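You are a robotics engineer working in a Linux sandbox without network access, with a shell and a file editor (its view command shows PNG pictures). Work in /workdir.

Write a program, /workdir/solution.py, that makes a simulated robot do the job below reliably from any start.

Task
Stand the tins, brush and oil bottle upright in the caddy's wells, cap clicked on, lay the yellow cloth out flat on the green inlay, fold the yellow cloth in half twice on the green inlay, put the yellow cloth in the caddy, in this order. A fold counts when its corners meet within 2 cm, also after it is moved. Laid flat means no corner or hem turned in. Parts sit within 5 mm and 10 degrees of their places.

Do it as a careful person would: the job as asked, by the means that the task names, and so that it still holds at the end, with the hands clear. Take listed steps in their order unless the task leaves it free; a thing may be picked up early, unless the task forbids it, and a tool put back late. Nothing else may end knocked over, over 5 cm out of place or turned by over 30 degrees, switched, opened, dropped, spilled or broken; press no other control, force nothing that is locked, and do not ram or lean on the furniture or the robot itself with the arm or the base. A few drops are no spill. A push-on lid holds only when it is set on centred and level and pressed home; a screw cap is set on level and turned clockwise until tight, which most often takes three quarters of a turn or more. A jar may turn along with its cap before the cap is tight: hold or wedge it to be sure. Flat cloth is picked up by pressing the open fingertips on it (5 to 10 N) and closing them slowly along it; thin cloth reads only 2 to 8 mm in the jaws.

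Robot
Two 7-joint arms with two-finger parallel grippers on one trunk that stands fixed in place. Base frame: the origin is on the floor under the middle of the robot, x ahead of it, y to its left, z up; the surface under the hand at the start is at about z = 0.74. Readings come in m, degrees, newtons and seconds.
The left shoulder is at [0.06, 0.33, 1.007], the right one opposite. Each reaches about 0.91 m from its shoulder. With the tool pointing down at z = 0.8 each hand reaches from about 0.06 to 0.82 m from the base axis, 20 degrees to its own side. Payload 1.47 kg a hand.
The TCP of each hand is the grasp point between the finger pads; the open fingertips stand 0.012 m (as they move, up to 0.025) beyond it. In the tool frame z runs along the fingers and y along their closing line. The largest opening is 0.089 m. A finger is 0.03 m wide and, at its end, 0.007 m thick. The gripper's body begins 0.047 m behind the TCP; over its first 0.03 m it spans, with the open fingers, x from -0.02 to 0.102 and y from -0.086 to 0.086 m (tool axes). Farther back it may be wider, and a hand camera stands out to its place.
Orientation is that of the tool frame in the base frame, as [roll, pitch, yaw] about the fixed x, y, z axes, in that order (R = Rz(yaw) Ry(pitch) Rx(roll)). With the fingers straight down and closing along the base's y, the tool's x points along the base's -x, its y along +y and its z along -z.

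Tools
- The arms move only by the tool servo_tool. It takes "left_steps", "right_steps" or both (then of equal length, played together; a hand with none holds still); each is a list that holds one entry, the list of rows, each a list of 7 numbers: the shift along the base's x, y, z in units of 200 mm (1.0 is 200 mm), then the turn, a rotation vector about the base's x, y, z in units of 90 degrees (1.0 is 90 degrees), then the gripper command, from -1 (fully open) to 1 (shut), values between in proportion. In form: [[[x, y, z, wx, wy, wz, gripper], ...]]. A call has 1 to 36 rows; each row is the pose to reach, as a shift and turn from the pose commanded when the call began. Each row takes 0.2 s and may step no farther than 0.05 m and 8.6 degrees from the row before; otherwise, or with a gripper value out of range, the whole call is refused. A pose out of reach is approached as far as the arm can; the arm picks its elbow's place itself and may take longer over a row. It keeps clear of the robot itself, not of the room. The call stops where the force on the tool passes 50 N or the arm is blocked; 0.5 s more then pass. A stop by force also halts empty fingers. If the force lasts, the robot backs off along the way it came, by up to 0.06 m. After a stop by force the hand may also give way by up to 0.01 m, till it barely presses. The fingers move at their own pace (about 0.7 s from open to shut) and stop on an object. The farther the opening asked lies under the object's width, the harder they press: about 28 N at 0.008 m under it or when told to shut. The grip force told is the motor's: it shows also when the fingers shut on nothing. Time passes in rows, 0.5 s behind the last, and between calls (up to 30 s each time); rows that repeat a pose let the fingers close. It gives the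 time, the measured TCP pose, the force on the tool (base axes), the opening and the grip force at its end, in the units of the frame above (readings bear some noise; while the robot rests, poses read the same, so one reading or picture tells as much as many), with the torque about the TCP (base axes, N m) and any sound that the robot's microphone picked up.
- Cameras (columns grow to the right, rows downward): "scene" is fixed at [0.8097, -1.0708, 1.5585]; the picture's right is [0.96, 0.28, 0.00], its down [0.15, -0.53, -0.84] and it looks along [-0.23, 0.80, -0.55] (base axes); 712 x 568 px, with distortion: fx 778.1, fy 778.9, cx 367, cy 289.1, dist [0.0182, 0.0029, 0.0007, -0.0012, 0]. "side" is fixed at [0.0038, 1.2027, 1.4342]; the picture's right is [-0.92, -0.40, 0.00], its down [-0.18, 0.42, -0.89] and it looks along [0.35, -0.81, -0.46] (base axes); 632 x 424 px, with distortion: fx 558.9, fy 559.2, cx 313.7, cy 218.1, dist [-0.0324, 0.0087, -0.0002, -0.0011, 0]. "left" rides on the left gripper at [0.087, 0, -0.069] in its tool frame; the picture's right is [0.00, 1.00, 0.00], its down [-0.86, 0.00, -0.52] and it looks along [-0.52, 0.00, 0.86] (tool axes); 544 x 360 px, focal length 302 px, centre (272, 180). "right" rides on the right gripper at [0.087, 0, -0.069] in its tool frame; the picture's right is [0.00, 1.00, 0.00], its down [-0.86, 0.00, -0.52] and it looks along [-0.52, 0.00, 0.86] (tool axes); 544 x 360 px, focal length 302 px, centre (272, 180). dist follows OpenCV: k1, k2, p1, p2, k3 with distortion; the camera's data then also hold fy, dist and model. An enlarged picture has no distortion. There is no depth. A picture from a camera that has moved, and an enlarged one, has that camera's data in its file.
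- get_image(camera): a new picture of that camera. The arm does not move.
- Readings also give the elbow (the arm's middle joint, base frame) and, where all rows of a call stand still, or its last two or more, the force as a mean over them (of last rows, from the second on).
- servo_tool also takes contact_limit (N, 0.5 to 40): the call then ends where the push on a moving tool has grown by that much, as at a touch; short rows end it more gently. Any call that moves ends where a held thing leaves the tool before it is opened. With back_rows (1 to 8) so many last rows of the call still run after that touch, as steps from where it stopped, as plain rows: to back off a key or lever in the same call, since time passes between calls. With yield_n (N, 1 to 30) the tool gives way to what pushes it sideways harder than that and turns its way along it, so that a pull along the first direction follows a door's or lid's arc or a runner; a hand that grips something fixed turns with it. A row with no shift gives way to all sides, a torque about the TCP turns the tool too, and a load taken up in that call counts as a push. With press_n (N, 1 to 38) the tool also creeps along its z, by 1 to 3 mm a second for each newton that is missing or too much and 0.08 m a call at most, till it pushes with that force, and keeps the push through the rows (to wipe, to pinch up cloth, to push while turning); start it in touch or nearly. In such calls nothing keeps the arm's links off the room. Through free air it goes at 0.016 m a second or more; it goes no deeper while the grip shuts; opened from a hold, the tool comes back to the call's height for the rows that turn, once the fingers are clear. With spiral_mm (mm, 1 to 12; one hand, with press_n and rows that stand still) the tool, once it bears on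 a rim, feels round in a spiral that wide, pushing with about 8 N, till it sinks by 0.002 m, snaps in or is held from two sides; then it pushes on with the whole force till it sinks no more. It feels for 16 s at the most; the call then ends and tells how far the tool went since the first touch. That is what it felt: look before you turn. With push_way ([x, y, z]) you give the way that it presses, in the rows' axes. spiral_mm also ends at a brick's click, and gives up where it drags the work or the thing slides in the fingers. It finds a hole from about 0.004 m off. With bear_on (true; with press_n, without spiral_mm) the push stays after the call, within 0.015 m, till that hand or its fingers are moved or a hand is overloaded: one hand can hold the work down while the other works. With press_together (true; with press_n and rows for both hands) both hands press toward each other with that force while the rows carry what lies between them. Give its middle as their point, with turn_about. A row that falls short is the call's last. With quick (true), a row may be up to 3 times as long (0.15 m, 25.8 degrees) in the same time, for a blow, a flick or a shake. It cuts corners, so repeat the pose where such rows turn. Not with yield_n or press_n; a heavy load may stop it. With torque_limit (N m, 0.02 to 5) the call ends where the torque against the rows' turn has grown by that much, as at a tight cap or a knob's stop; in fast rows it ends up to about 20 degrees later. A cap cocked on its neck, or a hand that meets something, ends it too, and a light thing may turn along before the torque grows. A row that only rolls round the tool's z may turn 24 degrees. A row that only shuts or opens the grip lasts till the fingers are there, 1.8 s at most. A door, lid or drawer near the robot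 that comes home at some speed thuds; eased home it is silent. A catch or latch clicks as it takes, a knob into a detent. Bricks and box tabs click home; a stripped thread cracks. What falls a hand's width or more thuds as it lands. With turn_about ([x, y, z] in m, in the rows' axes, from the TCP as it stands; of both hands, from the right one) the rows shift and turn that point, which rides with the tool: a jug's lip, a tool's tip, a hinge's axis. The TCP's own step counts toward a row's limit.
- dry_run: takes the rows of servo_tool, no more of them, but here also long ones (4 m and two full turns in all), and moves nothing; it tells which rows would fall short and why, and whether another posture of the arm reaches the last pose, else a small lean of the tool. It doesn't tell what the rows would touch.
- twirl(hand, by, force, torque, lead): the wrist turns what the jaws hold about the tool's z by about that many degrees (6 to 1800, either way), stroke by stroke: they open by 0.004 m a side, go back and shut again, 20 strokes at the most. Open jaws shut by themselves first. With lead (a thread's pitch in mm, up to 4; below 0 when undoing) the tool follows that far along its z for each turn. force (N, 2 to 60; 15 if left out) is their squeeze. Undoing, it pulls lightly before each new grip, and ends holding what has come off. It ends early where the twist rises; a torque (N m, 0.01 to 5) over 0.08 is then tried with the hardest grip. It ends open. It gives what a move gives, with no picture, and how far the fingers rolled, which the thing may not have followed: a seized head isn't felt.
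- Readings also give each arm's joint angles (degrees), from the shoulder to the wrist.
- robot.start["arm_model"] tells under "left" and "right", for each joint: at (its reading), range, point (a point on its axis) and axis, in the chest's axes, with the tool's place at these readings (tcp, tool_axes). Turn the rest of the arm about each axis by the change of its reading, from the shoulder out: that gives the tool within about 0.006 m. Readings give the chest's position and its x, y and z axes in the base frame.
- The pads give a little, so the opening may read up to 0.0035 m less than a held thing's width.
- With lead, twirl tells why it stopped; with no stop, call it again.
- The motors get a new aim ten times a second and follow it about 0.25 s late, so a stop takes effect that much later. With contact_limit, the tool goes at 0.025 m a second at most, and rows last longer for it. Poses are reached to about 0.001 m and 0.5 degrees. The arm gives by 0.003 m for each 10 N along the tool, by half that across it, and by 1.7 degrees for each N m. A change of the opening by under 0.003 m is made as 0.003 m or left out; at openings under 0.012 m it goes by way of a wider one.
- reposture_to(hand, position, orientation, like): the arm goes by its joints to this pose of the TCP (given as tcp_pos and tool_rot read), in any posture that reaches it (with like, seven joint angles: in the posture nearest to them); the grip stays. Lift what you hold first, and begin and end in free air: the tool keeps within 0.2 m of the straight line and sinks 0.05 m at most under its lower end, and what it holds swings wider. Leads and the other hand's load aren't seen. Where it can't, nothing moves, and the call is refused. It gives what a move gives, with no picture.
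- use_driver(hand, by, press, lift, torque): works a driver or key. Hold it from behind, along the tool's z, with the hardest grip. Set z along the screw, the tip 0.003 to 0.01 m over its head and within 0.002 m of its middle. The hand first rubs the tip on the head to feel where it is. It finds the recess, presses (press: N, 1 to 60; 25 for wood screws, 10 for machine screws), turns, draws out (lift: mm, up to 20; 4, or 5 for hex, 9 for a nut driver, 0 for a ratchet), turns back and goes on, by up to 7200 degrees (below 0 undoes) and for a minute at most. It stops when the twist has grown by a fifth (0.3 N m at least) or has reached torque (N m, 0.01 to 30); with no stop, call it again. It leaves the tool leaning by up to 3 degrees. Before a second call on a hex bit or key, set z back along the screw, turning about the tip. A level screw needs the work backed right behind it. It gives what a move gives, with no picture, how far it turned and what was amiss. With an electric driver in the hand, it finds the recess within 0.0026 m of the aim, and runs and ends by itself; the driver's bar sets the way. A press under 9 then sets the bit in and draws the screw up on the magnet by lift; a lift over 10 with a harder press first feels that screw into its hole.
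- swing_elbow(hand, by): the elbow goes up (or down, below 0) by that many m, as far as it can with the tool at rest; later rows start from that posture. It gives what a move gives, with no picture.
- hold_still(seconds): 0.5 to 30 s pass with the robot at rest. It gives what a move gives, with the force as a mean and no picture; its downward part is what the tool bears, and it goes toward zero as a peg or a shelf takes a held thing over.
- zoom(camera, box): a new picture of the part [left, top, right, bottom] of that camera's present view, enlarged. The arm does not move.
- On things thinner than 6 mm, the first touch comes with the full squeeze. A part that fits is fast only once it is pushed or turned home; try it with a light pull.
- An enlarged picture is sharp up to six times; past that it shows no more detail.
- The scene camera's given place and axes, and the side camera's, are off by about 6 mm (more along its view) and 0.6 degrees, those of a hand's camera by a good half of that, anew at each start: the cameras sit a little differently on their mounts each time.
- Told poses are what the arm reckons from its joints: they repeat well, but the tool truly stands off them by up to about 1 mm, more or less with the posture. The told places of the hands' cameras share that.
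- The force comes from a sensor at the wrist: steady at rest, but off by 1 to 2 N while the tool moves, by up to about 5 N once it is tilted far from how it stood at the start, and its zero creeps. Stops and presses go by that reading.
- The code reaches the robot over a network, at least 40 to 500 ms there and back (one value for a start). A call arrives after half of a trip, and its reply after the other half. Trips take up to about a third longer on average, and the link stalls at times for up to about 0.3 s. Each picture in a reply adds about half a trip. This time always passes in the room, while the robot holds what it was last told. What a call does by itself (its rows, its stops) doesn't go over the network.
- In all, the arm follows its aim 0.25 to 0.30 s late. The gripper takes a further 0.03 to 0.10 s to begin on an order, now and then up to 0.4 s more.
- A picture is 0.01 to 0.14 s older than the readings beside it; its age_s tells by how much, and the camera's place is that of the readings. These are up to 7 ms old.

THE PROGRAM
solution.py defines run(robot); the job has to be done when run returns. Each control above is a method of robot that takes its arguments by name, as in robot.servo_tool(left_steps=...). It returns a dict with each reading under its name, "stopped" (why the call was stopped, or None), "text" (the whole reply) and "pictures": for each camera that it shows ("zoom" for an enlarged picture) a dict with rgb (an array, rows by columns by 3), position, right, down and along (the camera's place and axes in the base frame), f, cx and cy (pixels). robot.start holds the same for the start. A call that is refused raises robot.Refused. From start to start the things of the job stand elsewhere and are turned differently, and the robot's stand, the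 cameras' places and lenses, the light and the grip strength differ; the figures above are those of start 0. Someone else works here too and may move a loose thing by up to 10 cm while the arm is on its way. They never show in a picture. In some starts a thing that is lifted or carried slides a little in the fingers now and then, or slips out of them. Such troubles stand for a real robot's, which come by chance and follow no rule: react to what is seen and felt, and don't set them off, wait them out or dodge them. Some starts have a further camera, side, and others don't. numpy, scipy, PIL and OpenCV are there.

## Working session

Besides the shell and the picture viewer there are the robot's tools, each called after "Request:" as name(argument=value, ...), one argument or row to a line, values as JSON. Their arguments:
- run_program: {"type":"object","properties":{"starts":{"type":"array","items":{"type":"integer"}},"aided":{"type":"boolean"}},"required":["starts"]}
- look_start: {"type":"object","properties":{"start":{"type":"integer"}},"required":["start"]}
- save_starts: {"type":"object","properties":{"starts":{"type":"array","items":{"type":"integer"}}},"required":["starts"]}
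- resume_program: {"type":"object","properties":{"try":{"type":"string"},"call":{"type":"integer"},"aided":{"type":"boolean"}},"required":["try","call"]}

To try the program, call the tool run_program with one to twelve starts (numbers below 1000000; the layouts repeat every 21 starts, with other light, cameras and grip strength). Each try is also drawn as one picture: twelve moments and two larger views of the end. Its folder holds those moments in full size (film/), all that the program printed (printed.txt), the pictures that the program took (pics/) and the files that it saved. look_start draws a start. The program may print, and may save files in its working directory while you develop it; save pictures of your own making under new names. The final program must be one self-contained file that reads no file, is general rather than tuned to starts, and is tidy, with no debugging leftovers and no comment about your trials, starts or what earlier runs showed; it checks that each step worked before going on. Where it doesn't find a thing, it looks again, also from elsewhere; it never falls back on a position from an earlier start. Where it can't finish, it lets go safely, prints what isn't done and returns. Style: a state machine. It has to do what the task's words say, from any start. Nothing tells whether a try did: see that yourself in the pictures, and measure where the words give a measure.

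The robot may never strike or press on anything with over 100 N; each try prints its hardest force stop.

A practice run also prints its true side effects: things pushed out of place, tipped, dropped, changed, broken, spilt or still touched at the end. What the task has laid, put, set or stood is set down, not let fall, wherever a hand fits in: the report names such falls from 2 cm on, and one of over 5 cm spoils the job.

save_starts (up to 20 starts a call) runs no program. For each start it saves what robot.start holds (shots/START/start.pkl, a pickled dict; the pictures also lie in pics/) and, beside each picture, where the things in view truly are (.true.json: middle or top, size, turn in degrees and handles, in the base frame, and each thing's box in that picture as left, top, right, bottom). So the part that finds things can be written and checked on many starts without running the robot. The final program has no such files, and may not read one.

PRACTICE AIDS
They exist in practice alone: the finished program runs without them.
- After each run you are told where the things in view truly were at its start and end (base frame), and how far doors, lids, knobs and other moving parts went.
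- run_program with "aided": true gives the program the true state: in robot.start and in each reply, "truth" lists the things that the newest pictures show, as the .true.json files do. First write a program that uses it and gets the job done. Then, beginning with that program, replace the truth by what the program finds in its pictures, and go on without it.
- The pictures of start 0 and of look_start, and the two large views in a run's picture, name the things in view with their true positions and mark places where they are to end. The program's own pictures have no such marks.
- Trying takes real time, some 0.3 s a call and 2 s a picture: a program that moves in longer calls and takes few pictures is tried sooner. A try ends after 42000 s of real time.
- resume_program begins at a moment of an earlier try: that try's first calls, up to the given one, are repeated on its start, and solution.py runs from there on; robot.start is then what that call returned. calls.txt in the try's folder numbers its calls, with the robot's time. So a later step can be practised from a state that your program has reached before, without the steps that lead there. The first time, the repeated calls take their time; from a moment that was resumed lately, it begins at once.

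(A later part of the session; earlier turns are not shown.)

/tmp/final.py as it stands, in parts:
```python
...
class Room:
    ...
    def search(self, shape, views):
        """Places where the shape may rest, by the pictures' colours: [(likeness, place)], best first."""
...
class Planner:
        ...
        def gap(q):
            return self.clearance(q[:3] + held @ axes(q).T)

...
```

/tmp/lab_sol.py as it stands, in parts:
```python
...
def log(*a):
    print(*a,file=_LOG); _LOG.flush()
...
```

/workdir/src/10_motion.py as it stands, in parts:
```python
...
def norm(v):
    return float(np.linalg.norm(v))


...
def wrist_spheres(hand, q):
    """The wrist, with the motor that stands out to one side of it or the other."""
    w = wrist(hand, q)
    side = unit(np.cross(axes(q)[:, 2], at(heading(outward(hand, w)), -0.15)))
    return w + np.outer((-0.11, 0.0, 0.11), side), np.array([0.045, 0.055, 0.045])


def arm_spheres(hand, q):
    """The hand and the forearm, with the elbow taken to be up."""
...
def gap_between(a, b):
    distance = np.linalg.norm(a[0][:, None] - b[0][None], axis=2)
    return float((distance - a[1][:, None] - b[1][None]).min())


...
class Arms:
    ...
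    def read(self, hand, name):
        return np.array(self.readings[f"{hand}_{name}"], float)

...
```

```bash
cd /workdir && grep -n "TROUBLE" -B5 -A4 runs/105_start52/log.txt | cut -c1-420 | sed -n 1,44p; echo ======; grep -n "TROUBLE" -B7 -A1 runs/105_start51/log.txt | cut -c1-380 | sed -n 1,50p
```

```text
353-   SLACK [(0.0056, 3.3)]
354-#197 servo_tool t=426.4 real22  n3 R[0.6168, -0.0246, 0.7678][-5, -6, 3] F[0.2, 0.0, 1.7] w0.0032 g28.0
355-   NIP 6 [0.0097, 0.0032]
356-#198 servo_tool t=428.1 real18 {'press_n': 3, 'push_way': [0, 0, -1]} n3 L[0.4518, 0.006, 0.7688][-24, 2, 4] F[-0.3, -0.2, 2.8] w0.0097 g27.4 n3 R[0.6169, -0.0245, 0.7677][-5, -6, 3] F[0.1, 0.0, 2.5] w0.0032 g27.7
357-#199 servo_tool t=429.6 real14  n2 L[0.4503, 0.0071, 0.7818][-24, 2, 4] F[-0.8, -0.2, -0.5] w0.0088 g24.1 n2 R[0.6166, -0.0244, 0.7912][-5, -6, 3] F[0.0, -0.6, -0.1] w0.0032 g28.3 | left hand out of reach, approached as far as the arm can: row 2 (row 2: the arm would meet the other arm; short by 0.01 m and 0.0 degrees)
358:TROUBLE the left hand did not arrive (out of reach)
359-#200 servo_tool t=431.3 real15  n6 L[0.4505, 0.0072, 0.8152][-24, 2, 4] F[-0.8, -0.1, -0.5] w0.0084 g24.9 n6 R[0.617, -0.0247, 0.8371][-5, -6, 3] F[0.0, -0.4, -0.4] w0.0032 g27.3 | left hand out of reach, approached as far as the arm can: row 2 (row 2: the arm would meet the other arm; short by 0.013 m and 0.0 degrees)
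360-#201 servo_tool t=434.7 real28 {'contact_limit': 8} n3 L[0.4501, 0.0062, 0.7773][-24, 2, 4] F[-0.9, -0.1, 0.0] w0.0084 g24.7 n3 R[0.6165, -0.0253, 0.7782][-5, -6, 3] F[-0.4, -0.5, 0.0] w0.0032 g27.9
361-#202 servo_tool t=436.4 real13  n1 L[0.4503, 0.0062, 0.7775][-24, 2, 4] F[-0.8, 0.0, 0.0] w0.0136 g1.2 n1 R[0.6166, -0.0249, 0.7787][-5, -6, 3] F[-0.2, -0.6, -0.2] w0.0144 g0.1
362-#203 servo_tool t=438.8 real13  n5 L[0.4501, 0.0074, 0.8288][-24, 2, 4] F[-0.9, 0.2, -0.4] w0.0196 g0.0 n5 R[0.6166, -0.0249, 0.8286][-5, -6, 3] F[-0.2, -0.6, -0.3] w0.0204 g0.1
363-===== look_at_cloth None 203
364-#204 servo_tool t=440.1 real1  n15 L[0.4498, 0.0073, 0.8378][-24, 2, 4] F[-0.9, 0.0, -0.2] w0.0196 g0.0 n15 R[0.6165, -0.0253, 0.8526][-5, -6, 3] F[-0.1, -0.3, -0.1] w0.0204 g0.0 | left hand out of reach, approached as far as the arm can: row 1 (row 1: the arm would meet the other arm; short by 0.015 m and 0.0 degrees)
365:TROUBLE the left hand did not arrive (out of reach)
366-===== look_at_cloth None 204
367-#205 servo_tool t=441.9 real1  n14 L[0.4498, 0.0067, 0.8532][-25, 2, 4] F[-0.7, -0.2, -0.3] w0.0883 g0.2 n14 R[0.6172, -0.0253, 0.867][-5, -5, 3] F[-0.2, -0.4, -0.1] w0.0888 g0.0 | left hand out of reach, approached as far as the arm can: row 1 (row 1: the arm would meet the other arm; short by 0.013 m and 0.0 degrees)
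368:TROUBLE the left hand did not arrive (out of reach)
369-===== look_at_cloth None 205
370-#206 servo_tool t=443.2 real1  n14 L[0.4495, 0.0067, 0.8597][-24, 2, 4] F[-0.5, 0.0, -0.3] w0.0883 g0.0 n14 R[0.6172, -0.0254, 0.8669][-5, -5, 3] F[-0.2, -0.6, -0.2] w0.0888 g0.1 | left hand out of reach, approached as far as the arm can: row 1 (row 1: the arm would meet the other arm; short by 0.008 m and 0.0 degrees)
371:TROUBLE the left hand did not arrive (out of reach)
372-===== look_at_cloth None 206
373-#207 servo_tool t=444.4 real1  n14 L[0.4494, 0.0067, 0.8594][-25, 2, 4] F[-0.5, 0.0, -0.3] w0.0883 g0.0 n14 R[0.6172, -0.0254, 0.8669][-5, -5, 3] F[-0.3, -0.6, -0.1] w0.0888 g0.1 | left hand out of reach, approached as far as the arm can: row 1 (row 1: the arm would meet the other arm; short by 0.007 m and 0.0 degrees)
374:TROUBLE the left hand did not arrive (out of reach)
375-===== look_at_cloth None 207
376-#208 servo_tool t=445.7 real1  n14 L[0.4494, 0.0067, 0.8594][-25, 2, 4] F[-0.5, 0.0, -0.4] w0.0883 g0.1 n14 R[0.6172, -0.0254, 0.8669][-5, -5, 3] F[-0.2, -0.4, -0.2] w0.0888 g0.1 | left hand out of reach, approached as far as the arm can: row 1 (row 1: the arm would meet the other arm; short by 0.008 m and 0.0 degrees)
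377:TROUBLE the left hand did not arrive (out of reach)
378-===== look_at_cloth None 208
379-#209 servo_tool t=447.0 real1  n14 L[0.4494, 0.0067, 0.8594][-25, 2, 4] F[-0.5, 0.0, -0.3] w0.0883 g0.1 n14 R[0.6172, -0.0254, 0.8669][-5, -5, 3] F[-0.1, -0.6, -0.1] w0.0888 g0.0 | left hand out of reach, approached as far as the arm can: row 1 (row 1: the arm would meet the other arm; short by 0.008 m and 0.0 degrees)
380:TROUBLE the left hand did not arrive (out of reach)
381-===== look_at_cloth None 209
382-#210 servo_tool t=448.2 real1  n14 L[0.4495, 0.0067, 0.8594][-25, 2, 4] F[-0.4, -0.1, -0.4] w0.0883 g0.1 n14 R[0.6172, -0.0254, 0.8669][-5, -5, 3] F[-0.2, -0.5, -0.2] w0.0888 g0.1 | left hand out of reach, approached as far as the arm can: row 1 (row 1: the arm would meet the other arm; short by 0.008 m and 0.0 degrees)
383:TROUBLE the left hand did not arrive (out of reach)
384-===== look_at_cloth None 210
385-#211 servo_tool t=449.5 real1  n14 L[0.4495, 0.0067, 0.8594][-25, 2, 4] F[-0.5, 0.0, -0.4] w0.0883 g0.1 n14 R[0.6172, -0.0254, 0.8669][-5, -5, 3] F[-0.2, -0.5, -0.1] w0.0888 g0.0 | left hand out of reach, approached as far as the arm can: row 1 (row 1: the arm would meet the other arm; short by 0.008 m and 0.0 degrees)
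386:TROUBLE the left hand did not arrive (out of reach)
387-===== look_at_cloth None 211
388-#212 servo_tool t=450.7 real1  n14 L[0.4495, 0.0067, 0.8594][-25, 2, 4] F[-0.5, 0.0, -0.4] w0.0883 g0.0 n14 R[0.6172, -0.0254, 0.8669][-5, -5, 3] F[-0.1, -0.5, -0.2] w0.0888 g0.1 | left hand out of reach, approached as far as the arm can: row 1 (row 1: the arm would meet the other arm; short by 0.008 m and 0.0 degrees)
389:TROUBLE the left hand did not arrive (out of reach)
390-===== look_at_cloth None 212
391-#213 servo_tool t=452.0 real1  n14 L[0.4494, 0.0066, 0.8594][-25, 2, 4] F[-0.5, 0.1, -0.5] w0.0883 g0.1 n14 R[0.6172, -0.0254, 0.8669][-5, -5, 3] F[-0.2, -0.6, -0.1] w0.0888 g0.1 | left hand out of reach, approached as far as the arm can: row 1 (row 1: the arm would meet the other arm; short by 0.008 m and 0.0 degrees)
392:TROUBLE the left hand did not arrive (out of reach)
393-===== look_at_cloth None 213
394-#214 servo_tool t=453.2 real1  n14 L[0.4494, 0.0067, 0.8594][-25, 2, 4] F[-0.4, 0.0, -0.4] w0.0883 g0.1 n14 R[0.6172, -0.0254, 0.8669][-5, -5, 3] F[-0.1, -0.5, -0.2] w0.0888 g0.1 | left hand out of reach, approached as far as the arm can: row 1 (row 1: the arm would meet the other arm; short by 0.008 m and 0.0 degrees)
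395:TROUBLE the left hand did not arrive (out of reach)
396-===== look_at_cloth None 214
======
485-#277 servo_tool t=598.0 real2  n6 L[0.5691, 0.0507, 1.115][0, 31, 0] F[0.5, -0.3, 0.1] w0.0888 g0.0
486-#278 get_image t=None real1 {'camera': 'left'}
487-   kept 3 look
488-   SHEET k3 area 0.993 L [410, 406] W [296, 298] short [2, 5, 1, 0, 0, 1, 0, 0] over [-30, -44, -67] | open 0.97 c [[435, 342, 14], [430, 46, 14], [33, 62, 0], [40, 349, 13]] pairs [395, 398, 296, 287, 490, 494]
489-===== judge_cloth None 278
490-===== crease_cloth None 278
491-#279 dry_run t=None real1 left hand would fall short: row 10 (row 10: the arm would meet the other arm; short by 0.021 m and 0.0 degrees; another posture of the arm reaches the last pose)
492:TROUBLE the line to be creased cannot be reached
493-===== look_at_cloth None 279
--
499-#285 servo_tool t=609.6 real2  n6 L[0.5682, 0.0502, 1.1166][0, 31, 0] F[0.7, 0.1, -0.3] w0.0888 g0.0
500-#286 get_image t=None real1 {'camera': 'left'}
501-   kept 4 look
502-   SHEET k4 area 0.991 L [410, 405] W [296, 298] short [3, 7, 1, 0, 0, 1, -2, 0] over [-29, -45, -67] | open 0.97 c [[435, 342, 14], [430, 46, 14], [33, 62, 0], [40, 349, 13]] pairs [395, 398, 296, 287, 490, 494]
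503-===== judge_cloth None 286
504-===== crease_cloth None 286
505-#287 dry_run t=None real1 left hand would fall short: row 10 (row 10: the arm would meet the other arm; short by 0.033 m and 0.0 degrees; another posture of the arm reaches the last pose)
506:TROUBLE the line to be creased cannot be reached
507-===== look_at_cloth None 287
--
567-   SHEET k6 area 1.009 L [414, 416] W [298, 295] short [-2, -4, 0, 1, -2, -2, -2, 5] over [-37, -40, -80] | open 1.0 c [[38, 339, 2], [46, 41, 0], [442, 51, 13], [455, 340, 0]] pairs [417, 396, 298, 290, 496, 507]
568-===== judge_cloth None 323
569-===== crease_cloth None 323
570-#324 dry_run t=None real1 left hand would fall short: row 10 (row 10: the arm would meet the other arm; short by 0.042 m and 0.0 degrees; another posture of the arm reaches the last pose)
571-#325 dry_run t=None real1 right hand would fall short: row 6, 7, 8, 9, 10, 11 (row 6: the arm would meet the robot's body; short by 0.004 m and 0.0 degrees; another posture of the arm reaches the last pose)
572-#326 dry_run t=None real1 every row is in reach
573-#327 servo_tool t=699.7 real2  n18 L[0.4975, 0.1363, 0.9509][1, -5, 0] F[0.8, 0.3, 0.1] w0.0552 g0.0 n18 R[0.3403, -0.1458, 0.9532][0, 4, 0] F[0.0, 0.7, 0.1] w0.0552 g0.1 | right hand out of reach, approached as far as the arm can: row 9 (row 9: the arm would meet the robot's body; short by 0.027 m and 0.0 degrees)
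574:TROUBLE the left hand did not arrive (out of reach)
575-===== look_at_cloth None 327
--
584-   SHEET k7 area 1.010 L [414, 416] W [298, 296] short [-2, -4, 0, 1, -2, -2, -2, 6] over [-37, -40, -79] | open 1.0 c [[38, 339, 2], [46, 41, 0], [442, 51, 13], [455, 340, 0]] pairs [417, 396, 298, 290, 496, 507]
585-===== judge_cloth None 334
586-===== crease_cloth None 334
587-#335 dry_run t=None real1 left hand would fall short: row 10 (row 10: the arm would meet the other arm; short by 0.039 m and 0.0 degrees; another posture of the arm reaches the last pose)
588-#336 dry_run t=None real1 right hand would fall short: row 6, 7, 8, 9, 10, 11 (row 6: the arm would meet the robot's body; short by 0.008 m and 0.0 degrees; another posture of the arm reaches the last pose)
589-#337 dry_run t=None real1 every row is in reach
590-#338 servo_tool t=717.6 real3  n18 L[0.4993, 0.1367, 0.95][0, -6, 0] F[0.9, 0.1, -0.2] w0.0557 g0.2 n18 R[0.3398, -0.1473, 0.9529][0, 4, 0] F[0.0, 0.6, 0.1] w0.0547 g0.1 | right hand out of reach, approached as far as the arm can: row 9 (row 9: the arm would meet the robot's body; short by 0.027 m and 0.0 degrees)
591:TROUBLE the left hand did not arrive (out of reach)
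592-===== look_at_cloth None 338
--
657-   kept 9 look
658-   SHEET k9 area 0.990 L [406, 408] W [296, 296] short [6, 4, 1, 1, 0, -2, 1, -3] over [-32, -29, -78] | open 0.97 c [[427, 343, 14], [442, 47, 14], [45, 31, 0], [31, 323, 3]] pairs [397, 398, 296, 292, 493, 495]
659-===== judge_cloth None 376
660-===== crease_cloth None 376
661-#377 dry_run t=None real1 left hand would fall short: row 6 (row 6: the arm would meet the other arm; short by 0.052 m and 0.0 degrees; another posture of the arm reaches the last pose)
662-#378 dry_run t=None real0 right hand would fall short: row 10 (row 10: the arm would meet the robot's body; short by 0.046 m and 0.0 degrees; another posture of the arm reaches the last pose)
663-#379 dry_run t=None real1 right hand would fall short: row 5, 6, 7, 8, 9, 10, 11 (row 5: the arm would meet the robot's body; short by 0.025 m and 0.0 degrees; another posture of the arm reaches the last pose)
664:TROUBLE the line to be creased cannot be reached
665-===== look_at_cloth None 379
--
```

```bash
cd /workdir && grep -n "TROUBLE" -B6 -A1 runs/105_start56/log.txt | cut -c1-380 | sed -n 1,56p; echo =====;  grep -n "TROUBLE the line" -B6 runs/105_start48/log.txt | cut -c1-380 | head -8
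```

```text
468-   kept 3 look
469-   SHEET k3 area 0.997 L [412, 417] W [297, 289] short [-1, -5, 2, 6, 2, 0, -5, 2] over [-9, -57, -58] | open 0.99 c [[403, 68, 24], [425, 349, 13], [14, 365, 7], [14, 78, 11]] pairs [389, 411, 282, 287, 490, 492]
470-===== judge_cloth None 268
471-===== crease_cloth None 268
472-#269 dry_run t=None real1 every row is in reach
473-#270 servo_tool t=442.5 real3  n18 L[0.3826, 0.0795, 0.914][-2, 5, 0] F[0.5, 0.0, -0.2] w0.0499 g0.1 n18 R[0.5132, 0.0201, 0.9038][-2, -16, 0] F[0.1, 0.0, -0.2] w0.0495 g0.0 | left hand out of reach, approached as far as the arm can: row 13 (row 13: the arm would meet the other arm; short by 0.009 m and 1.0 degrees)
474:TROUBLE the left hand did not arrive (out of reach)
475-===== look_at_cloth None 270
--
481-   kept 4 look
482-   SHEET k4 area 0.997 L [412, 417] W [297, 289] short [-1, -4, 2, 6, 2, -1, -5, 3] over [-9, -57, -58] | open 0.99 c [[403, 68, 24], [425, 349, 13], [14, 365, 7], [14, 78, 11]] pairs [389, 411, 282, 287, 490, 492]
483-===== judge_cloth None 275
484-===== crease_cloth None 275
485-#276 dry_run t=None real1 every row is in reach
486-#277 servo_tool t=452.2 real3  n18 L[0.3841, 0.0826, 0.8983][-2, 3, 0] F[0.6, -0.2, -0.1] w0.0468 g0.0 n18 R[0.5251, 0.0502, 0.8907][-2, -17, 0] F[0.6, 0.2, 0.0] w0.0472 g0.0 | left hand out of reach, approached as far as the arm can: row 14 (row 14: the arm would meet the other arm; short by 0.009 m and 1.0 degrees)
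487:TROUBLE the left hand did not arrive (out of reach)
488-===== look_at_cloth None 277
--
553-   kept 6 look
554-   SHEET k6 area 0.996 L [416, 410] W [299, 288] short [-3, 1, 1, 6, -1, -2, -2, 1] over [-9, -48, -70] | open 0.99 c [[9, 57, 0], [17, 354, 0], [426, 339, 10], [424, 56, 2]] pairs [415, 409, 297, 283, 504, 504]
555-===== judge_cloth None 313
556-===== crease_cloth None 313
557-#314 dry_run t=None real1 every row is in reach
558-#315 servo_tool t=536.0 real3  n18 L[0.3842, 0.0675, 0.9142][-2, 5, 0] F[0.2, 0.1, 0.0] w0.0495 g0.0 n18 R[0.5143, 0.0077, 0.9043][-1, -16, 1] F[0.2, -0.2, -0.1] w0.0503 g0.1 | left hand out of reach, approached as far as the arm can: row 13 (row 13: the arm would meet the other arm; short by 0.009 m and 1.0 degrees)
559:TROUBLE the left hand did not arrive (out of reach)
560-===== look_at_cloth None 315
--
723-#406 servo_tool t=706.0 real2  n6 L[0.3443, 0.1986, 1.0085][0, 31, 0] F[1.3, 0.6, -1.0] w0.0885 g0.1
724-#407 get_image t=None real0 {'camera': 'left'}
725-   kept 13 side
726-   SIDES {1: np.float64(303.9), -1: np.float64(302.0)}
727-#408 dry_run t=None real1 left hand would fall short: row 14, 15 (row 14: the arm would meet the other arm; short by 0.013 m and 0.0 degrees; another posture of the arm reaches the last pose)
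728-#409 dry_run t=None real1 left hand would fall short: row 14, 15 (row 14: the arm would meet the other arm; short by 0.048 m and 0.0 degrees; another posture of the arm reaches the last pose)
729:TROUBLE the line to be folded along cannot be reached
730-===== look_at_cloth None 409
--
743-#418 servo_tool t=718.4 real2  n9 L[0.3432, 0.2, 1.0077][0, 31, 0] F[1.5, 0.6, -0.9] w0.0885 g0.1
744-#419 get_image t=None real0 {'camera': 'left'}
745-   kept 16 side
746-   SIDES {1: np.float64(303.6), -1: np.float64(302.1)}
747-#420 dry_run t=None real1 left hand would fall short: row 14 (row 14: the arm would meet the other arm; short by 0.012 m and 0.0 degrees; another posture of the arm reaches the last pose)
748-#421 dry_run t=None real1 left hand would fall short: row 10, 14, 15 (row 10: the arm would meet the other arm; short by 0.01 m and 0.0 degrees; another posture of the arm reaches the last pose)
749:TROUBLE the line to be folded along cannot be reached
750-===== look_at_cloth None 421
--
1323-#737 servo_tool t=1333.0 real7  n2 L[0.4277, 0.0716, 0.7901][-54, 2, 1] F[1.6, 0.0, -0.5] w0.0113 g23.0 n2 R[0.5117, -0.0711, 0.7892][73, 3, -1] F[0.1, -0.1, -0.9] w0.0027 g23.2
1324-   PINCH 0.0 [0.0113, 0.0027] [[-54.298, 2.007, 1.319, 0.0], [73.395, 2.645, -0.58, 0.0]]
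1325-#738 servo_tool t=1336.3 real19  n13 L[0.4173, 0.1497, 1.2037][-84, 0, 0] F[1.2, 0.4, -0.1] w0.0109 g22.8 n13 R[0.4178, -0.0148, 1.2041][43, 0, 0] F[0.1, 0.2, -0.6] w0.0023 g23.0
1326-#739 servo_tool t=1341.9 real31 {'contact_limit': 3} n8 L[0.4176, 0.2659, 1.2039][-84, 0, 0] F[1.5, 0.2, -0.1] w0.0012 g0.2 n8 R[0.4171, -0.1318, 1.2043][42, 0, 0] F[0.6, 0.0, -0.4] w0.0023 g23.2 | stopped in row 7 (left hand): the force on the tool changed by as much as was asked; the commanded pose now lies on the row's line, as far along as the tool got
1327-   TAUT 0.3977 [ 1.5  0.2 -0.1] [ 0.6  0.  -0.4]
1328-#740 servo_tool t=1343.0 real5  n2 L[0.4166, 0.2448, 1.204][-84, 0, 0] F[1.5, 0.1, -0.2] w0.0 g18.6 n2 R[0.4169, -0.0839, 1.2045][43, 0, 0] F[0.4, 0.0, -0.5] w0.0023 g22.8
1329:TROUBLE the cloth has slipped out
1330-#741 servo_tool t=1346.6 real18  n15 L[0.3603, 0.3804, 1.0804][0, 0, 0] F[1.2, 0.1, 0.1] w0.0889 g0.0
=====
609-   kept 5 look
610-   SHEET k5 area 1.004 L [414, 413] W [298, 294] short [-2, -1, 0, 2, 7, -3, -4, -4] over [1, -54, -49] | open 1.0 c [[14, 373, 8], [12, 90, 7], [416, 56, 4], [429, 345, 1]] pairs [416, 405, 283, 289, 512, 489]
611-===== judge_cloth None 345
612-===== crease_cloth None 345
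613-#346 dry_run t=None real1 right hand would fall short: row 8, 9, 10, 11 (row 8: joint 1 at its end (1 is at the shoulder); short by 0.034 m and 1.0 degrees; another posture of the arm reaches the last pose)
614-#347 dry_run t=None real0 right hand would fall short: row 10, 11, 12, 13 (row 10: joint 1 at its end (1 is at the shoulder); short by 0.036 m and 0.0 degrees; another posture of the arm reaches the last pose)
615:TROUBLE the line to be creased cannot be reached
--
```

```bash
cd /workdir && cat > /tmp/gap.py <<'E'
exec(open('/workdir/dev/ld.py').read())
blocked=[];ok=[]
pat=lambda h:re.compile(' '+h+r'(\[[^]]*\])(\[[^]]*\]) F\[[^]]*\] w([\d.]+)')
PL,PR=pat('L'),pat('R')
for f in glob.glob('/workdir/runs/*/log.txt'):
    n=int(f.split('/')[3][:3])
    if n<60: continue
    for l in open(f):
        if not l.startswith('#') or 'servo_tool' not in l: continue
        a,b=PL.search(l),PR.search(l)
        if not(a and b): continue
        q=[np.array(eval(m.group(1))+eval(m.group(2))+[float(m.group(3))],float) for m in (a,b)]
        if norm(q[0][:3]-q[1][:3])>0.3: continue
        (blocked if 'meet the other arm' in l else ok).append((f.split('/')[3],l.split()[0],*q))
print(len(blocked),len(ok))
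pickle.dump((blocked,ok),open('/tmp/gap.pkl','wb'))
def sph(h,q,s,off=0.11,r=0.045):
    c,rr=arm_spheres(h,q); w,_=wrist_spheres(h,q)
    if s==0: return c,rr
    return np.vstack([c,w[1]+(w[2]-w[1])*s*off/0.11]),np.append(rr,r)
seen=set()
for run,n,l,r in blocked:
    key=(run,tuple(np.round(l[:2],2)))
    if key in seen: continue
    seen.add(key)
    print(run,n,np.round(l[:6],2).tolist(),np.round(r[:6],2).tolist(),[round(1000*gap_between(sph('left',l,a),sph('right',r,b))) for a,b in ((0,0),(1,0),(-1,0),(0,1),(0,-1),(1,1),(-1,-1))])
sub=ok[::3]
for a,b in ((0,0),(1,0),(-1,0),(0,1),(0,-1),(1,1),(-1,-1)):
    g=np.array([gap_between(sph('left',l,a),sph('right',r,b)) for _,_,l,r in sub]); print(a,b,np.round(1000*np.percentile(g,[0,0.5,1,2,5,10,25,50])))
E
python3 /tmp/gap.py
```

```text
20 15349
061_start26 #275 [0.52, -0.06, 0.81, -18.0, 1.0, 1.0] [0.77, -0.13, 0.83, 51.0, 8.0, 10.0] [46, 46, 46, 46, 36, 46, 36]
105_start56 #270 [0.38, 0.08, 0.91, -2.0, 5.0, 0.0] [0.51, 0.02, 0.9, -2.0, -16.0, 0.0] [22, 22, 22, 22, 10, 22, 10]
105_start56 #315 [0.38, 0.07, 0.91, -2.0, 5.0, 0.0] [0.51, 0.01, 0.9, -1.0, -16.0, 1.0] [24, 24, 24, 24, 11, 24, 11]
105_start52 #199 [0.45, 0.01, 0.78, -24.0, 2.0, 4.0] [0.62, -0.02, 0.79, -5.0, -6.0, 3.0] [11, 11, 11, 11, 2, 11, 2]
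078_start34 #712 [0.79, -0.03, 0.8, -13.0, 30.0, -6.0] [0.53, -0.06, 0.78, -56.0, -3.0, 5.0] [25, -68, 25, 25, 25, -68, 25]
0 0 [-0. 11. 13. 15. 17. 19. 25. 46.]
1 0 [-74. -60. -44. -22.  12.  17.  24.  45.]
-1 0 [-0. 11. 13. 15. 17. 19. 25. 46.]
0 1 [-0. 11. 13. 15. 17. 19. 25. 46.]
0 -1 [-78. -53. -39. -25.  12.  18.  24.  45.]
1 1 [-74. -60. -44. -22.  11.  17.  23.  45.]
-1 -1 [-78. -53. -39. -25.  12.  18.  24.  45.]
```

```bash
cd /workdir && cat src/65_stower.py; grep -n "TROUBLE" -B22 runs/105_start53/log.txt | cut -c1-260 | sed -n 1,60p
```

```text
# ----------------------------------------------------------------------------
# Finding, taking and putting the parts with the right hand
# ----------------------------------------------------------------------------

class Stower:
    def __init__(self, scout):
        self.scout, self.arms, self.eyes, self.room = scout, scout.arms, scout.eyes, scout.room
        self.route = None

    def close_up(self, view, shape, place):
        return self.eyes.zoom("right", view, place[0] + (shape.rims(place) - place[0]) * (1 + 0.024 / shape.length))

    def survey(self, wanted):
        """Looks over the table from more and more places until the wanted part is made out."""
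        room = self.room
        views, loose = [], [shape for shape in PARTS if shape not in room.stowed]
        for k in range(len(Scout.LOOKOUTS)):
            view = self.scout.lookout(k)
            if view and not views and not self.scout.caddy_stands(view):
                self.scout.measure_caddy()
            views = views[-1:] + [view] if view else views
            if view is None or len(views) < 2:
                continue
            for shape in list(loose):
                found = self.candidates(shape, views)
                log('   survey', k, shape.name, [(round(f[0], 2), np.round(f[1][0], 3).tolist()) for f in found[:1]])  #DBG
                if found and found[0][0] > 0.5:
                    room.places[shape] = found[0][1]
                    loose.remove(shape)
                else:
                    room.places.pop(shape, None)
            if wanted not in loose:
                return
        raise Trouble(f"the {wanted.name} was not found")

    def candidates(self, shape, views):
        """Places where the part may be, best first, but for those in another part or in the dark of an empty well."""
        room, goal = self.room, self.room.goal(shape)
        wells = [room.caddy.well(owner) for owner in Caddy.WELLS if owner not in room.stowed] if shape is CAP else []
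        found = [(likeness, place) for likeness, place in room.search(shape, views)
                 if all(other.distance(p, place[0]) > 0 for other, p in room.places.items() if other is not shape)
                 and all(norm((well - place[0])[:2]) > 0.012 for well in wells)]
        if shape is CAP and BOTTLE in room.stowed:
            found.append((min(CAP.likeness(view, goal[0][None], UP)[0] for view in views), goal))
        return sorted(found, key=lambda f: -f[0])

    def locate(self, shape):
        """Measures a part's place from close above; False if it is not about where it was last seen."""
        guess = self.room.places[shape][0]
        for _ in range(2):
            view = self.scout.view_of("right", guess, 0.23)
            found = self.candidates(shape, [view]) if view else []
            if not found or found[0][0] < 0.4:
                return False
            best, (centre, _) = max(found, key=lambda f: f[0] - 0.5 * norm(f[1][0] - guess))
            if norm((centre - guess)[:2]) < 0.035:
                break
            guess = centre
        found = [f for f in found if f[0] > best - 0.35 and norm(f[1][0] - centre) < 0.045]
        close = self.eyes.zoom("right", view, centre + (shape.length / 2 + 0.018) * np.vstack([np.eye(3), -np.eye(3)]))
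        fits = [(*shape.fit(place, [close], above=self.hidden_below(place)), likeness) for likeness, place in found]
        place, share, _ = max(fits, key=lambda f: f[1] + 0.4 * f[2])
        log('   locate', shape.name, np.round(place[0], 4), np.round(place[1], 2), round(share, 2), round(_, 2)); logtruth(shape, place)  #DBG
        if share < 0.5:
            return False
        self.room.places[shape] = self.open_end_down(place, close) if shape is CAP else place
        return self.others_in_place(view, shape)

    def hidden_below(self, place):
        caddy = self.room.caddy
        in_block = (np.abs(caddy.local(place[0])[:2]) < caddy.HALF).all() and not caddy.over_tray(place[0])
        return caddy.top[2] if in_block else 0.0

    def others_in_place(self, view, shape):
        """Whether the taller loose parts that the picture shows are still where they were."""
        return all(other.likeness(view, centre[None], axis)[0] > 0.15
                   for other, (centre, axis) in self.room.places.items()
                   if other is not shape and other not in self.room.stowed and other.half_height(axis) > 0.012
                   and view.sees(other.rims((centre, axis))).all())

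    def open_end_down(self, place, top_view):
        """The cap's place with its axis from the open end to the closed one, found by looking into its ends."""
        centre, axis = place

        def hollowness(view, end):
            (middle, way), share = CAP.fit((centre, -end), [view], RESTING, 0.003)
            face, light = middle - way * CAP.length / 2, view.rgb.astype(np.float32).mean(-1) + 2
            inner, rim = (np.median(view.sample(light, face + ring((0, 0, 0), r, 24)[0] @ frame_about(way).T))
                          for r in (0.004, 0.0077))
            log('   hollow', np.round(end, 2), round(inner / rim, 2), round(share, 2))  #DBG
            return (0.75 - inner / rim) * (share > 0.4)

        if standing(axis):
            return centre, -UP if hollowness(top_view, UP) > 0 else UP
        evidence = 0.5 * (CAP.fit(place, [top_view])[1] - CAP.fit((centre, -axis), [top_view])[1])
        log('   chamfer', round(evidence, 2))  #DBG
        for sign in (1, -1) if evidence > 0 else (-1, 1):
            end = -sign * axis
            view = abs(evidence) < 0.3 and self.scout.view_of("right", centre, 0.25, (55, 45),
                                                              azimuth(end) + np.array([0, 20, -20]))
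            if view:
                evidence += sign * hollowness(self.close_up(view, CAP, place), end)
        return centre, axis if evidence > 0 else -axis

    def plan(self, shape):
        """How the part gets to its goal, or first into the tray, lying or standing so that it can go on."""
        room, start, goal = self.room, self.room.places[shape], self.room.goal(shape)
        planner = Planner(room, shape)

        def route_to(place, mouth):
            for _, width, take, put in planner.grips(start, place)[:10]:
                way = planner.way(start, moved(take, opening=width), moved(put, opening=width), mouth)
                if way and self.arms.can_follow({"right": [way[0], take] + way + [put]}):
                    return Route(width, take, way, put, start, place)
            return None

        route = route_to(goal, room.goal(BOTTLE)[0][2] + BOTTLE.length / 2 if shape is CAP else room.caddy.top[2])
        if route is None:
            for place in planner.stopovers(start, goal)[:6]:
                route = route or route_to(place, room.caddy.top[2])
        if route is None:
            raise Trouble(f"no way was found to carry the {shape.name}")
        log('   route', shape.name, 'take', np.round(route.take, 3).tolist(), 'put', np.round(route.put, 3).tolist(), 'way z', [round(float(q[2]), 3) for q in route.way], np.round(route.goal[1], 2))  #DBG
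        self.route = route

    def holds(self):
        return (self.route is not None and self.arms.opening["right"] < self.route.width
                and -0.005 < self.arms.width("right") - self.route.width < 0.004)

    def pick(self, shape):
        """Takes the part after a last look at it; returns its place in the tool's axes."""
        arms, route = self.arms, self.route
        top = shape.rims(route.start)[:, 2].max()
        self.scout.travel({"right": moved(route.take, UP * (top + 0.016 - lowest(route.take)))})
        close = self.close_up(self.eyes.look("right"), shape, route.start)
        place, share = shape.fit(route.start, [close], above=self.hidden_below(route.start))
        off = at((place[0] - route.start[0])[:2], 0)
        log('   hover', np.round(off * 1000, 1), round(np.degrees(np.arccos(min(1, place[1] @ route.start[1]))), 1), round(share, 2))  #DBG
        if share < (0.4 if norm(off) < 0.003 else 0.6) or place[1] @ route.start[1] < 0.99:
            raise Trouble(f"the {shape.name} has moved")
        off *= 0.5 if norm(off) < 0.0025 else 1
        take = moved(route.take, off)
        arms.move({"right": [moved(arms.pose("right"), off), take]}, step=0.005, contact_limit=5)
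        if arms.pose("right")[2] > take[2] + 0.003:
            raise Trouble(f"the fingers met something at the {shape.name}")
        arms.move({"right": [moved(take, opening=route.width - 0.008)] * 2})
        if not self.holds():
            raise Trouble(f"the jaws missed the {shape.name}")
        del self.room.places[shape]
        frame = arms.frame("right")
        return (route.start[0] + off - arms.read("right", "tcp_pos")) @ frame, route.start[1] @ frame

    def carry(self, shape):
        way = [moved(q, opening=self.arms.opening["right"]) for q in self.route.way]
        self.arms.go({"right": way[:1] * 2 + way[1:]}, step=0.025, turn=6)
        if not self.holds():
            raise Trouble(f"the {shape.name} has slipped out")

    def held_place(self, held):
        frame = self.arms.frame("right")
        return self.arms.read("right", "tcp_pos") + frame @ held[0], frame @ held[1]

    def regard_held(self, shape, held):
        """The part's place in the tool's axes as the camera shows it now."""
        frame, place = self.arms.frame("right"), self.held_place(held)
        close = self.close_up(self.eyes.look("right"), shape, place)
        seen, share = shape.fit(place, [close], (0.004, 0.0002, 0.006, 0.002, 0.12, 0.002), 0.008, frame)
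        shift, tilt = seen[0] - place[0], np.degrees(np.arccos(min(1, seen[1] @ place[1])))
        log('   held', np.round(shift @ frame * 1000, 1), round(tilt, 1), round(share, 2)); logtruth(shape, place); logtruth(shape, seen)  #DBG
        if share < 0.5 or (norm(shift) < 0.002 and tilt < 3):
            return held
        return (seen[0] - self.arms.read("right", "tcp_pos")) @ frame, seen[1] @ frame

    def pose_for(self, held, goal):
        """The pose near the present one that has the held part at the goal."""
        now, (_, axis) = self.arms.pose("right"), self.held_place(held)
        frame = turning(np.cross(axis, goal[1])) @ self.arms.frame("right")
        face, lean = face_and_lean(frame, now[3])
        return pose(goal[0] - frame @ held[0], face, lean, now[6])

    def lower(self, put):
        """Goes down to a pose until the part bears; returns how far above the pose it came to rest."""
        arms = self.arms
        arms.move({"right": [moved(put, z=arms.pose("right")[2])]}, step=0.005)
        arms.move({"right": [moved(put, -0.0015 * UP)]}, step=0.004, contact_limit=4)
        return arms.pose("right")[2] - put[2]

    def put(self, shape, held, goal):
        """Lowers the held part onto the goal; a broad one feels its way into its well if it lands on the rim."""
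        arms, put, in_tray = self.arms, self.pose_for(held, goal), self.room.caddy.over_tray(goal[0])
        short = self.lower(put)
        log('   put short', round(short * 1000, 1))  #DBG
        for width in (4, 7) if shape.hold.width > 0.02 and not in_tray else ():
            if short > 0.009 and self.holds():
                arms.move({"right": [arms.pose("right")] * 2}, press_n=8, push_way=[0, 0, -1], spiral_mm=width)
                if arms.pose("right")[2] - put[2] < short - 0.0015:
                    self.lower(moved(arms.pose("right"), z=put[2]))
                short = arms.pose("right")[2] - put[2]
                log('   spiral short', round(short * 1000, 1))  #DBG
        if not self.holds():
            raise Trouble(f"the {shape.name} has slipped out")
        if short > (0.018 if in_tray else 0.009):
            raise Trouble(f"the {shape.name} does not go home")
        self.let_go()
        self.room.places[shape] = goal

    def let_go(self):
        """Opens the jaws a little and draws them straight up."""
        arms = self.arms
        here = moved(arms.pose("right"), opening=max(arms.opening["right"], arms.width("right") + 0.012))
        arms.move({"right": [here, here]})
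        self.route = None
        arms.go({"right": [moved(here, 0.012 * UP), moved(here, UP * max(0.02, self.room.table + 0.11 - lowest(here)))]},
                step=0.02)

    def put_back(self):
        """Takes what the hand holds back the way it came, and sets it down where it was taken."""
        now = self.arms.pose("right")
        way = [moved(q, 0.008 * UP, opening=now[6]) for q in self.route.way]
        nearest = min(range(len(way)), key=lambda k: norm((way[k] - now)[:2]))
        self.arms.go({"right": [moved(now, z=max(now[2], way[nearest][2]))] + way[nearest::-1]}, step=0.025, turn=6)
        self.lower(moved(self.route.take, -0.004 * UP, opening=now[6]))
        self.let_go()

    def is_home(self, shape, slants=(35, 20, -25)):
        """Looks whether the part stands upright at its goal, with the caddy where it was."""
        goal = self.room.goal(shape)
        view = self.scout.view_of("right", goal[0], 0.24, slants)
        if view is None:
            return False
        spread = (0.003, 0.003, 0.003 if shape is CAP else 0.0005, 0.05, 0.05, 0.05)
        (centre, axis), share = shape.fit(goal, [self.close_up(view, shape, goal)], spread, above=self.hidden_below(goal))
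        log('   CHECK', np.round((centre - goal[0]) * 1000, 1), np.round(axis, 3), share); logtruth(shape, (centre, axis))  #DBG
        return (share > 0.5 and norm(centre - goal[0]) < 0.0045 and axis[2] > np.cos(np.radians(8))
                and self.scout.caddy_stands(view, 0.3, 0.005))

    def press_cap(self):
        """Presses the cap with the shut fingertips, harder and harder, until it is heard to snap."""
        arms, top = self.arms, self.room.goal(CAP)[0] + UP * CAP.length / 2
        over = by_tip("right", top + 0.015 * UP, 0.0)
        self.scout.travel({"right": over})
        if not arms.move({"right": [moved(over, -0.022 * UP)]}, step=0.003, contact_limit=3):
            raise Trouble("the fingers did not meet the cap")
        before = arms.snaps
        for force in (10, 19, 28, 38, 38):
            if arms.snaps == before:
                eased = moved(arms.pose("right"), at(np.clip(0.0005 * arms.force("right")[:2], -0.003, 0.003), 0))
                arms.move({"right": [eased] * 6}, press_n=force, push_way=[0, 0, -1])
        arms.shift("right", 0.05 * UP)
        return arms.snaps > before
16-===== next_part None 12
17-===== search_part polish tin 12
18-#13 servo_tool t=30.1 real3  n18 R[0.582, -0.35, 1.0416][-25, 13, 13] F[-0.1, 0.6, 0.1] w0.0887 g0.1
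19-#14 servo_tool t=33.1 real2  n12 R[0.5217, -0.2971, 1.1155][45, 22, 21] F[0.2, -0.1, -0.2] w0.0887 g0.1
20-   UNWIND right [ 120.7   27.4 -138.9  118.7   47.6   72.8  -74.9]
21-#15 reposture_to t=36.8 real3 {'hand': 'right', 'position': [0.5217, -0.2971, 1.1155], 'orientation': [179.6, -30.8, 44.9], 'like': [0.0, -15.0, 0.0, 115.0, 0.0, 72.8, -74.9]}
22-   UNWOUND right [  7.  -20.1 -10.7 121.6  22.1  58.3 -56.8]
23-#16 get_image t=None real0 {'camera': 'right'}
24-   caddy check [-0.4  0.   0. ] -0.05 0.63
25-#17 servo_tool t=39.8 real2  n10 R[0.4319, -0.2003, 1.1157][0, 31, 0] F[0.6, 0.4, 0.1] w0.0887 g0.1
26-#18 get_image t=None real1 {'camera': 'right'}
27-   survey 1 polish tin [(np.float64(0.84), [0.527, -0.227, 0.762])]
28-   survey 1 wax tin [(np.float64(0.85), [0.493, -0.313, 0.763])]
29-   survey 1 brush [(np.float64(0.81), [0.634, -0.108, 0.748])]
30-   survey 1 oil bottle [(np.float64(0.61), [0.502, -0.391, 0.782])]
31-   survey 1 bottle cap [(np.float64(0.66), [0.55, -0.38, 0.749])]
32-===== locate_part polish tin 18
33-#19 servo_tool t=43.9 real3  n10 R[0.4993, -0.1982, 0.8881][-45, 22, -22] F[0.5, 0.7, 0.5] w0.0887 g0.1
34-#20 get_image t=None real0 {'camera': 'right'}
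35-#21 zoom t=None real0 {'camera': 'right', 'box': [216, 138, 330, 213]}
36-   locate polish tin [ 0.5249 -0.2276  0.7622] [-0.  0.  1.] 0.27 1.0
37-      vs truth [-0.1 -0.6  0.2] truth [0.525, -0.227, 0.762] -102.0 0
38:TROUBLE the polish tin or a thing near it is not where it was seen
39-===== search_part polish tin 21
40-#22 servo_tool t=48.8 real3  n19 R[0.5208, -0.2884, 1.0946][37, 22, 18] F[0.2, -0.1, -0.2] w0.0887 g0.0
41-#23 servo_tool t=49.8 real1  n2 R[0.5224, -0.2974, 1.1163][45, 22, 22] F[0.6, -0.1, -0.6] w0.0887 g0.1
42-#24 get_image t=None real0 {'camera': 'right'}
43-   caddy check [-0.2 -0.1  0. ] -0.07 0.62
44-#25 servo_tool t=52.5 real2  n10 R[0.431, -0.2002, 1.1158][0, 31, 0] F[0.6, 0.0, -0.4] w0.0887 g0.0
45-#26 get_image t=None real1 {'camera': 'right'}
46-   survey 1 polish tin [(np.float64(0.84), [0.527, -0.226, 0.762])]
47-   survey 1 wax tin [(np.float64(0.85), [0.493, -0.312, 0.763])]
48-   survey 1 brush [(np.float64(0.82), [0.633, -0.109, 0.748])]
49-   survey 1 oil bottle [(np.float64(0.61), [0.501, -0.392, 0.782])]
50-   survey 1 bottle cap [(np.float64(0.69), [0.549, -0.379, 0.749])]
51-===== locate_part polish tin 26
52-#27 servo_tool t=56.6 real2  n10 R[0.4994, -0.1993, 0.8878][-45, 22, -22] F[0.0, 0.6, -0.5] w0.0887 g0.0
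53-#28 get_image t=None real1 {'camera': 'right'}
54-#29 zoom t=None real0 {'camera': 'right', 'box': [213, 139, 328, 215]}
55-   locate polish tin [ 0.5249 -0.2276  0.7622] [-0.  0.  1.] 0.35 1.0
56-      vs truth [-0.1 -0.6  0.2] truth [0.525, -0.227, 0.762] -102.0 0
57:TROUBLE the polish tin or a thing near it is not where it was seen
58-===== search_part polish tin 29
59-#30 servo_tool t=61.4 real3  n19 R[0.5205, -0.2874, 1.095][36, 22, 18] F[0.3, 0.4, -0.1] w0.0887 g0.0
60-#31 servo_tool t=62.5 real1  n2 R[0.5228, -0.297, 1.1162][45, 22, 22] F[0.5, 0.3, 0.0] w0.0887 g0.2
61-#32 get_image t=None real1 {'camera': 'right'}
62-   caddy check [-0.6  0.1  0. ] -0.0 0.65
63-#33 servo_tool t=65.3 real2  n10 R[0.432, -0.2015, 1.1146][0, 31, 0] F[0.7, 0.2, -0.5] w0.0887 g0.0
64-#34 get_image t=None real0 {'camera': 'right'}
65-   survey 1 polish tin [(np.float64(0.84), [0.527, -0.226, 0.762])]
66-   survey 1 wax tin [(np.float64(0.85), [0.494, -0.313, 0.763])]
67-   survey 1 brush [(np.float64(0.8), [0.633, -0.109, 0.748])]
68-   survey 1 oil bottle [(np.float64(0.61), [0.501, -0.392, 0.782])]
69-   survey 1 bottle cap [(np.float64(0.69), [0.549, -0.378, 0.749])]
70-===== locate_part polish tin 34
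71-#35 servo_tool t=69.4 real3  n10 R[0.4991, -0.1979, 0.8889][-45, 22, -22] F[0.6, 0.6, 0.2] w0.0887 g0.0
72-#36 get_image t=None real1 {'camera': 'right'}
73-#37 zoom t=None real0 {'camera': 'right', 'box': [214, 138, 328, 213]}
74-   locate polish tin [ 0.5249 -0.2276  0.7622] [-0.  0.  1.] 0.26 1.0
75-      vs truth [-0.1 -0.6  0.2] truth [0.525, -0.227, 0.762] -102.0 0
```

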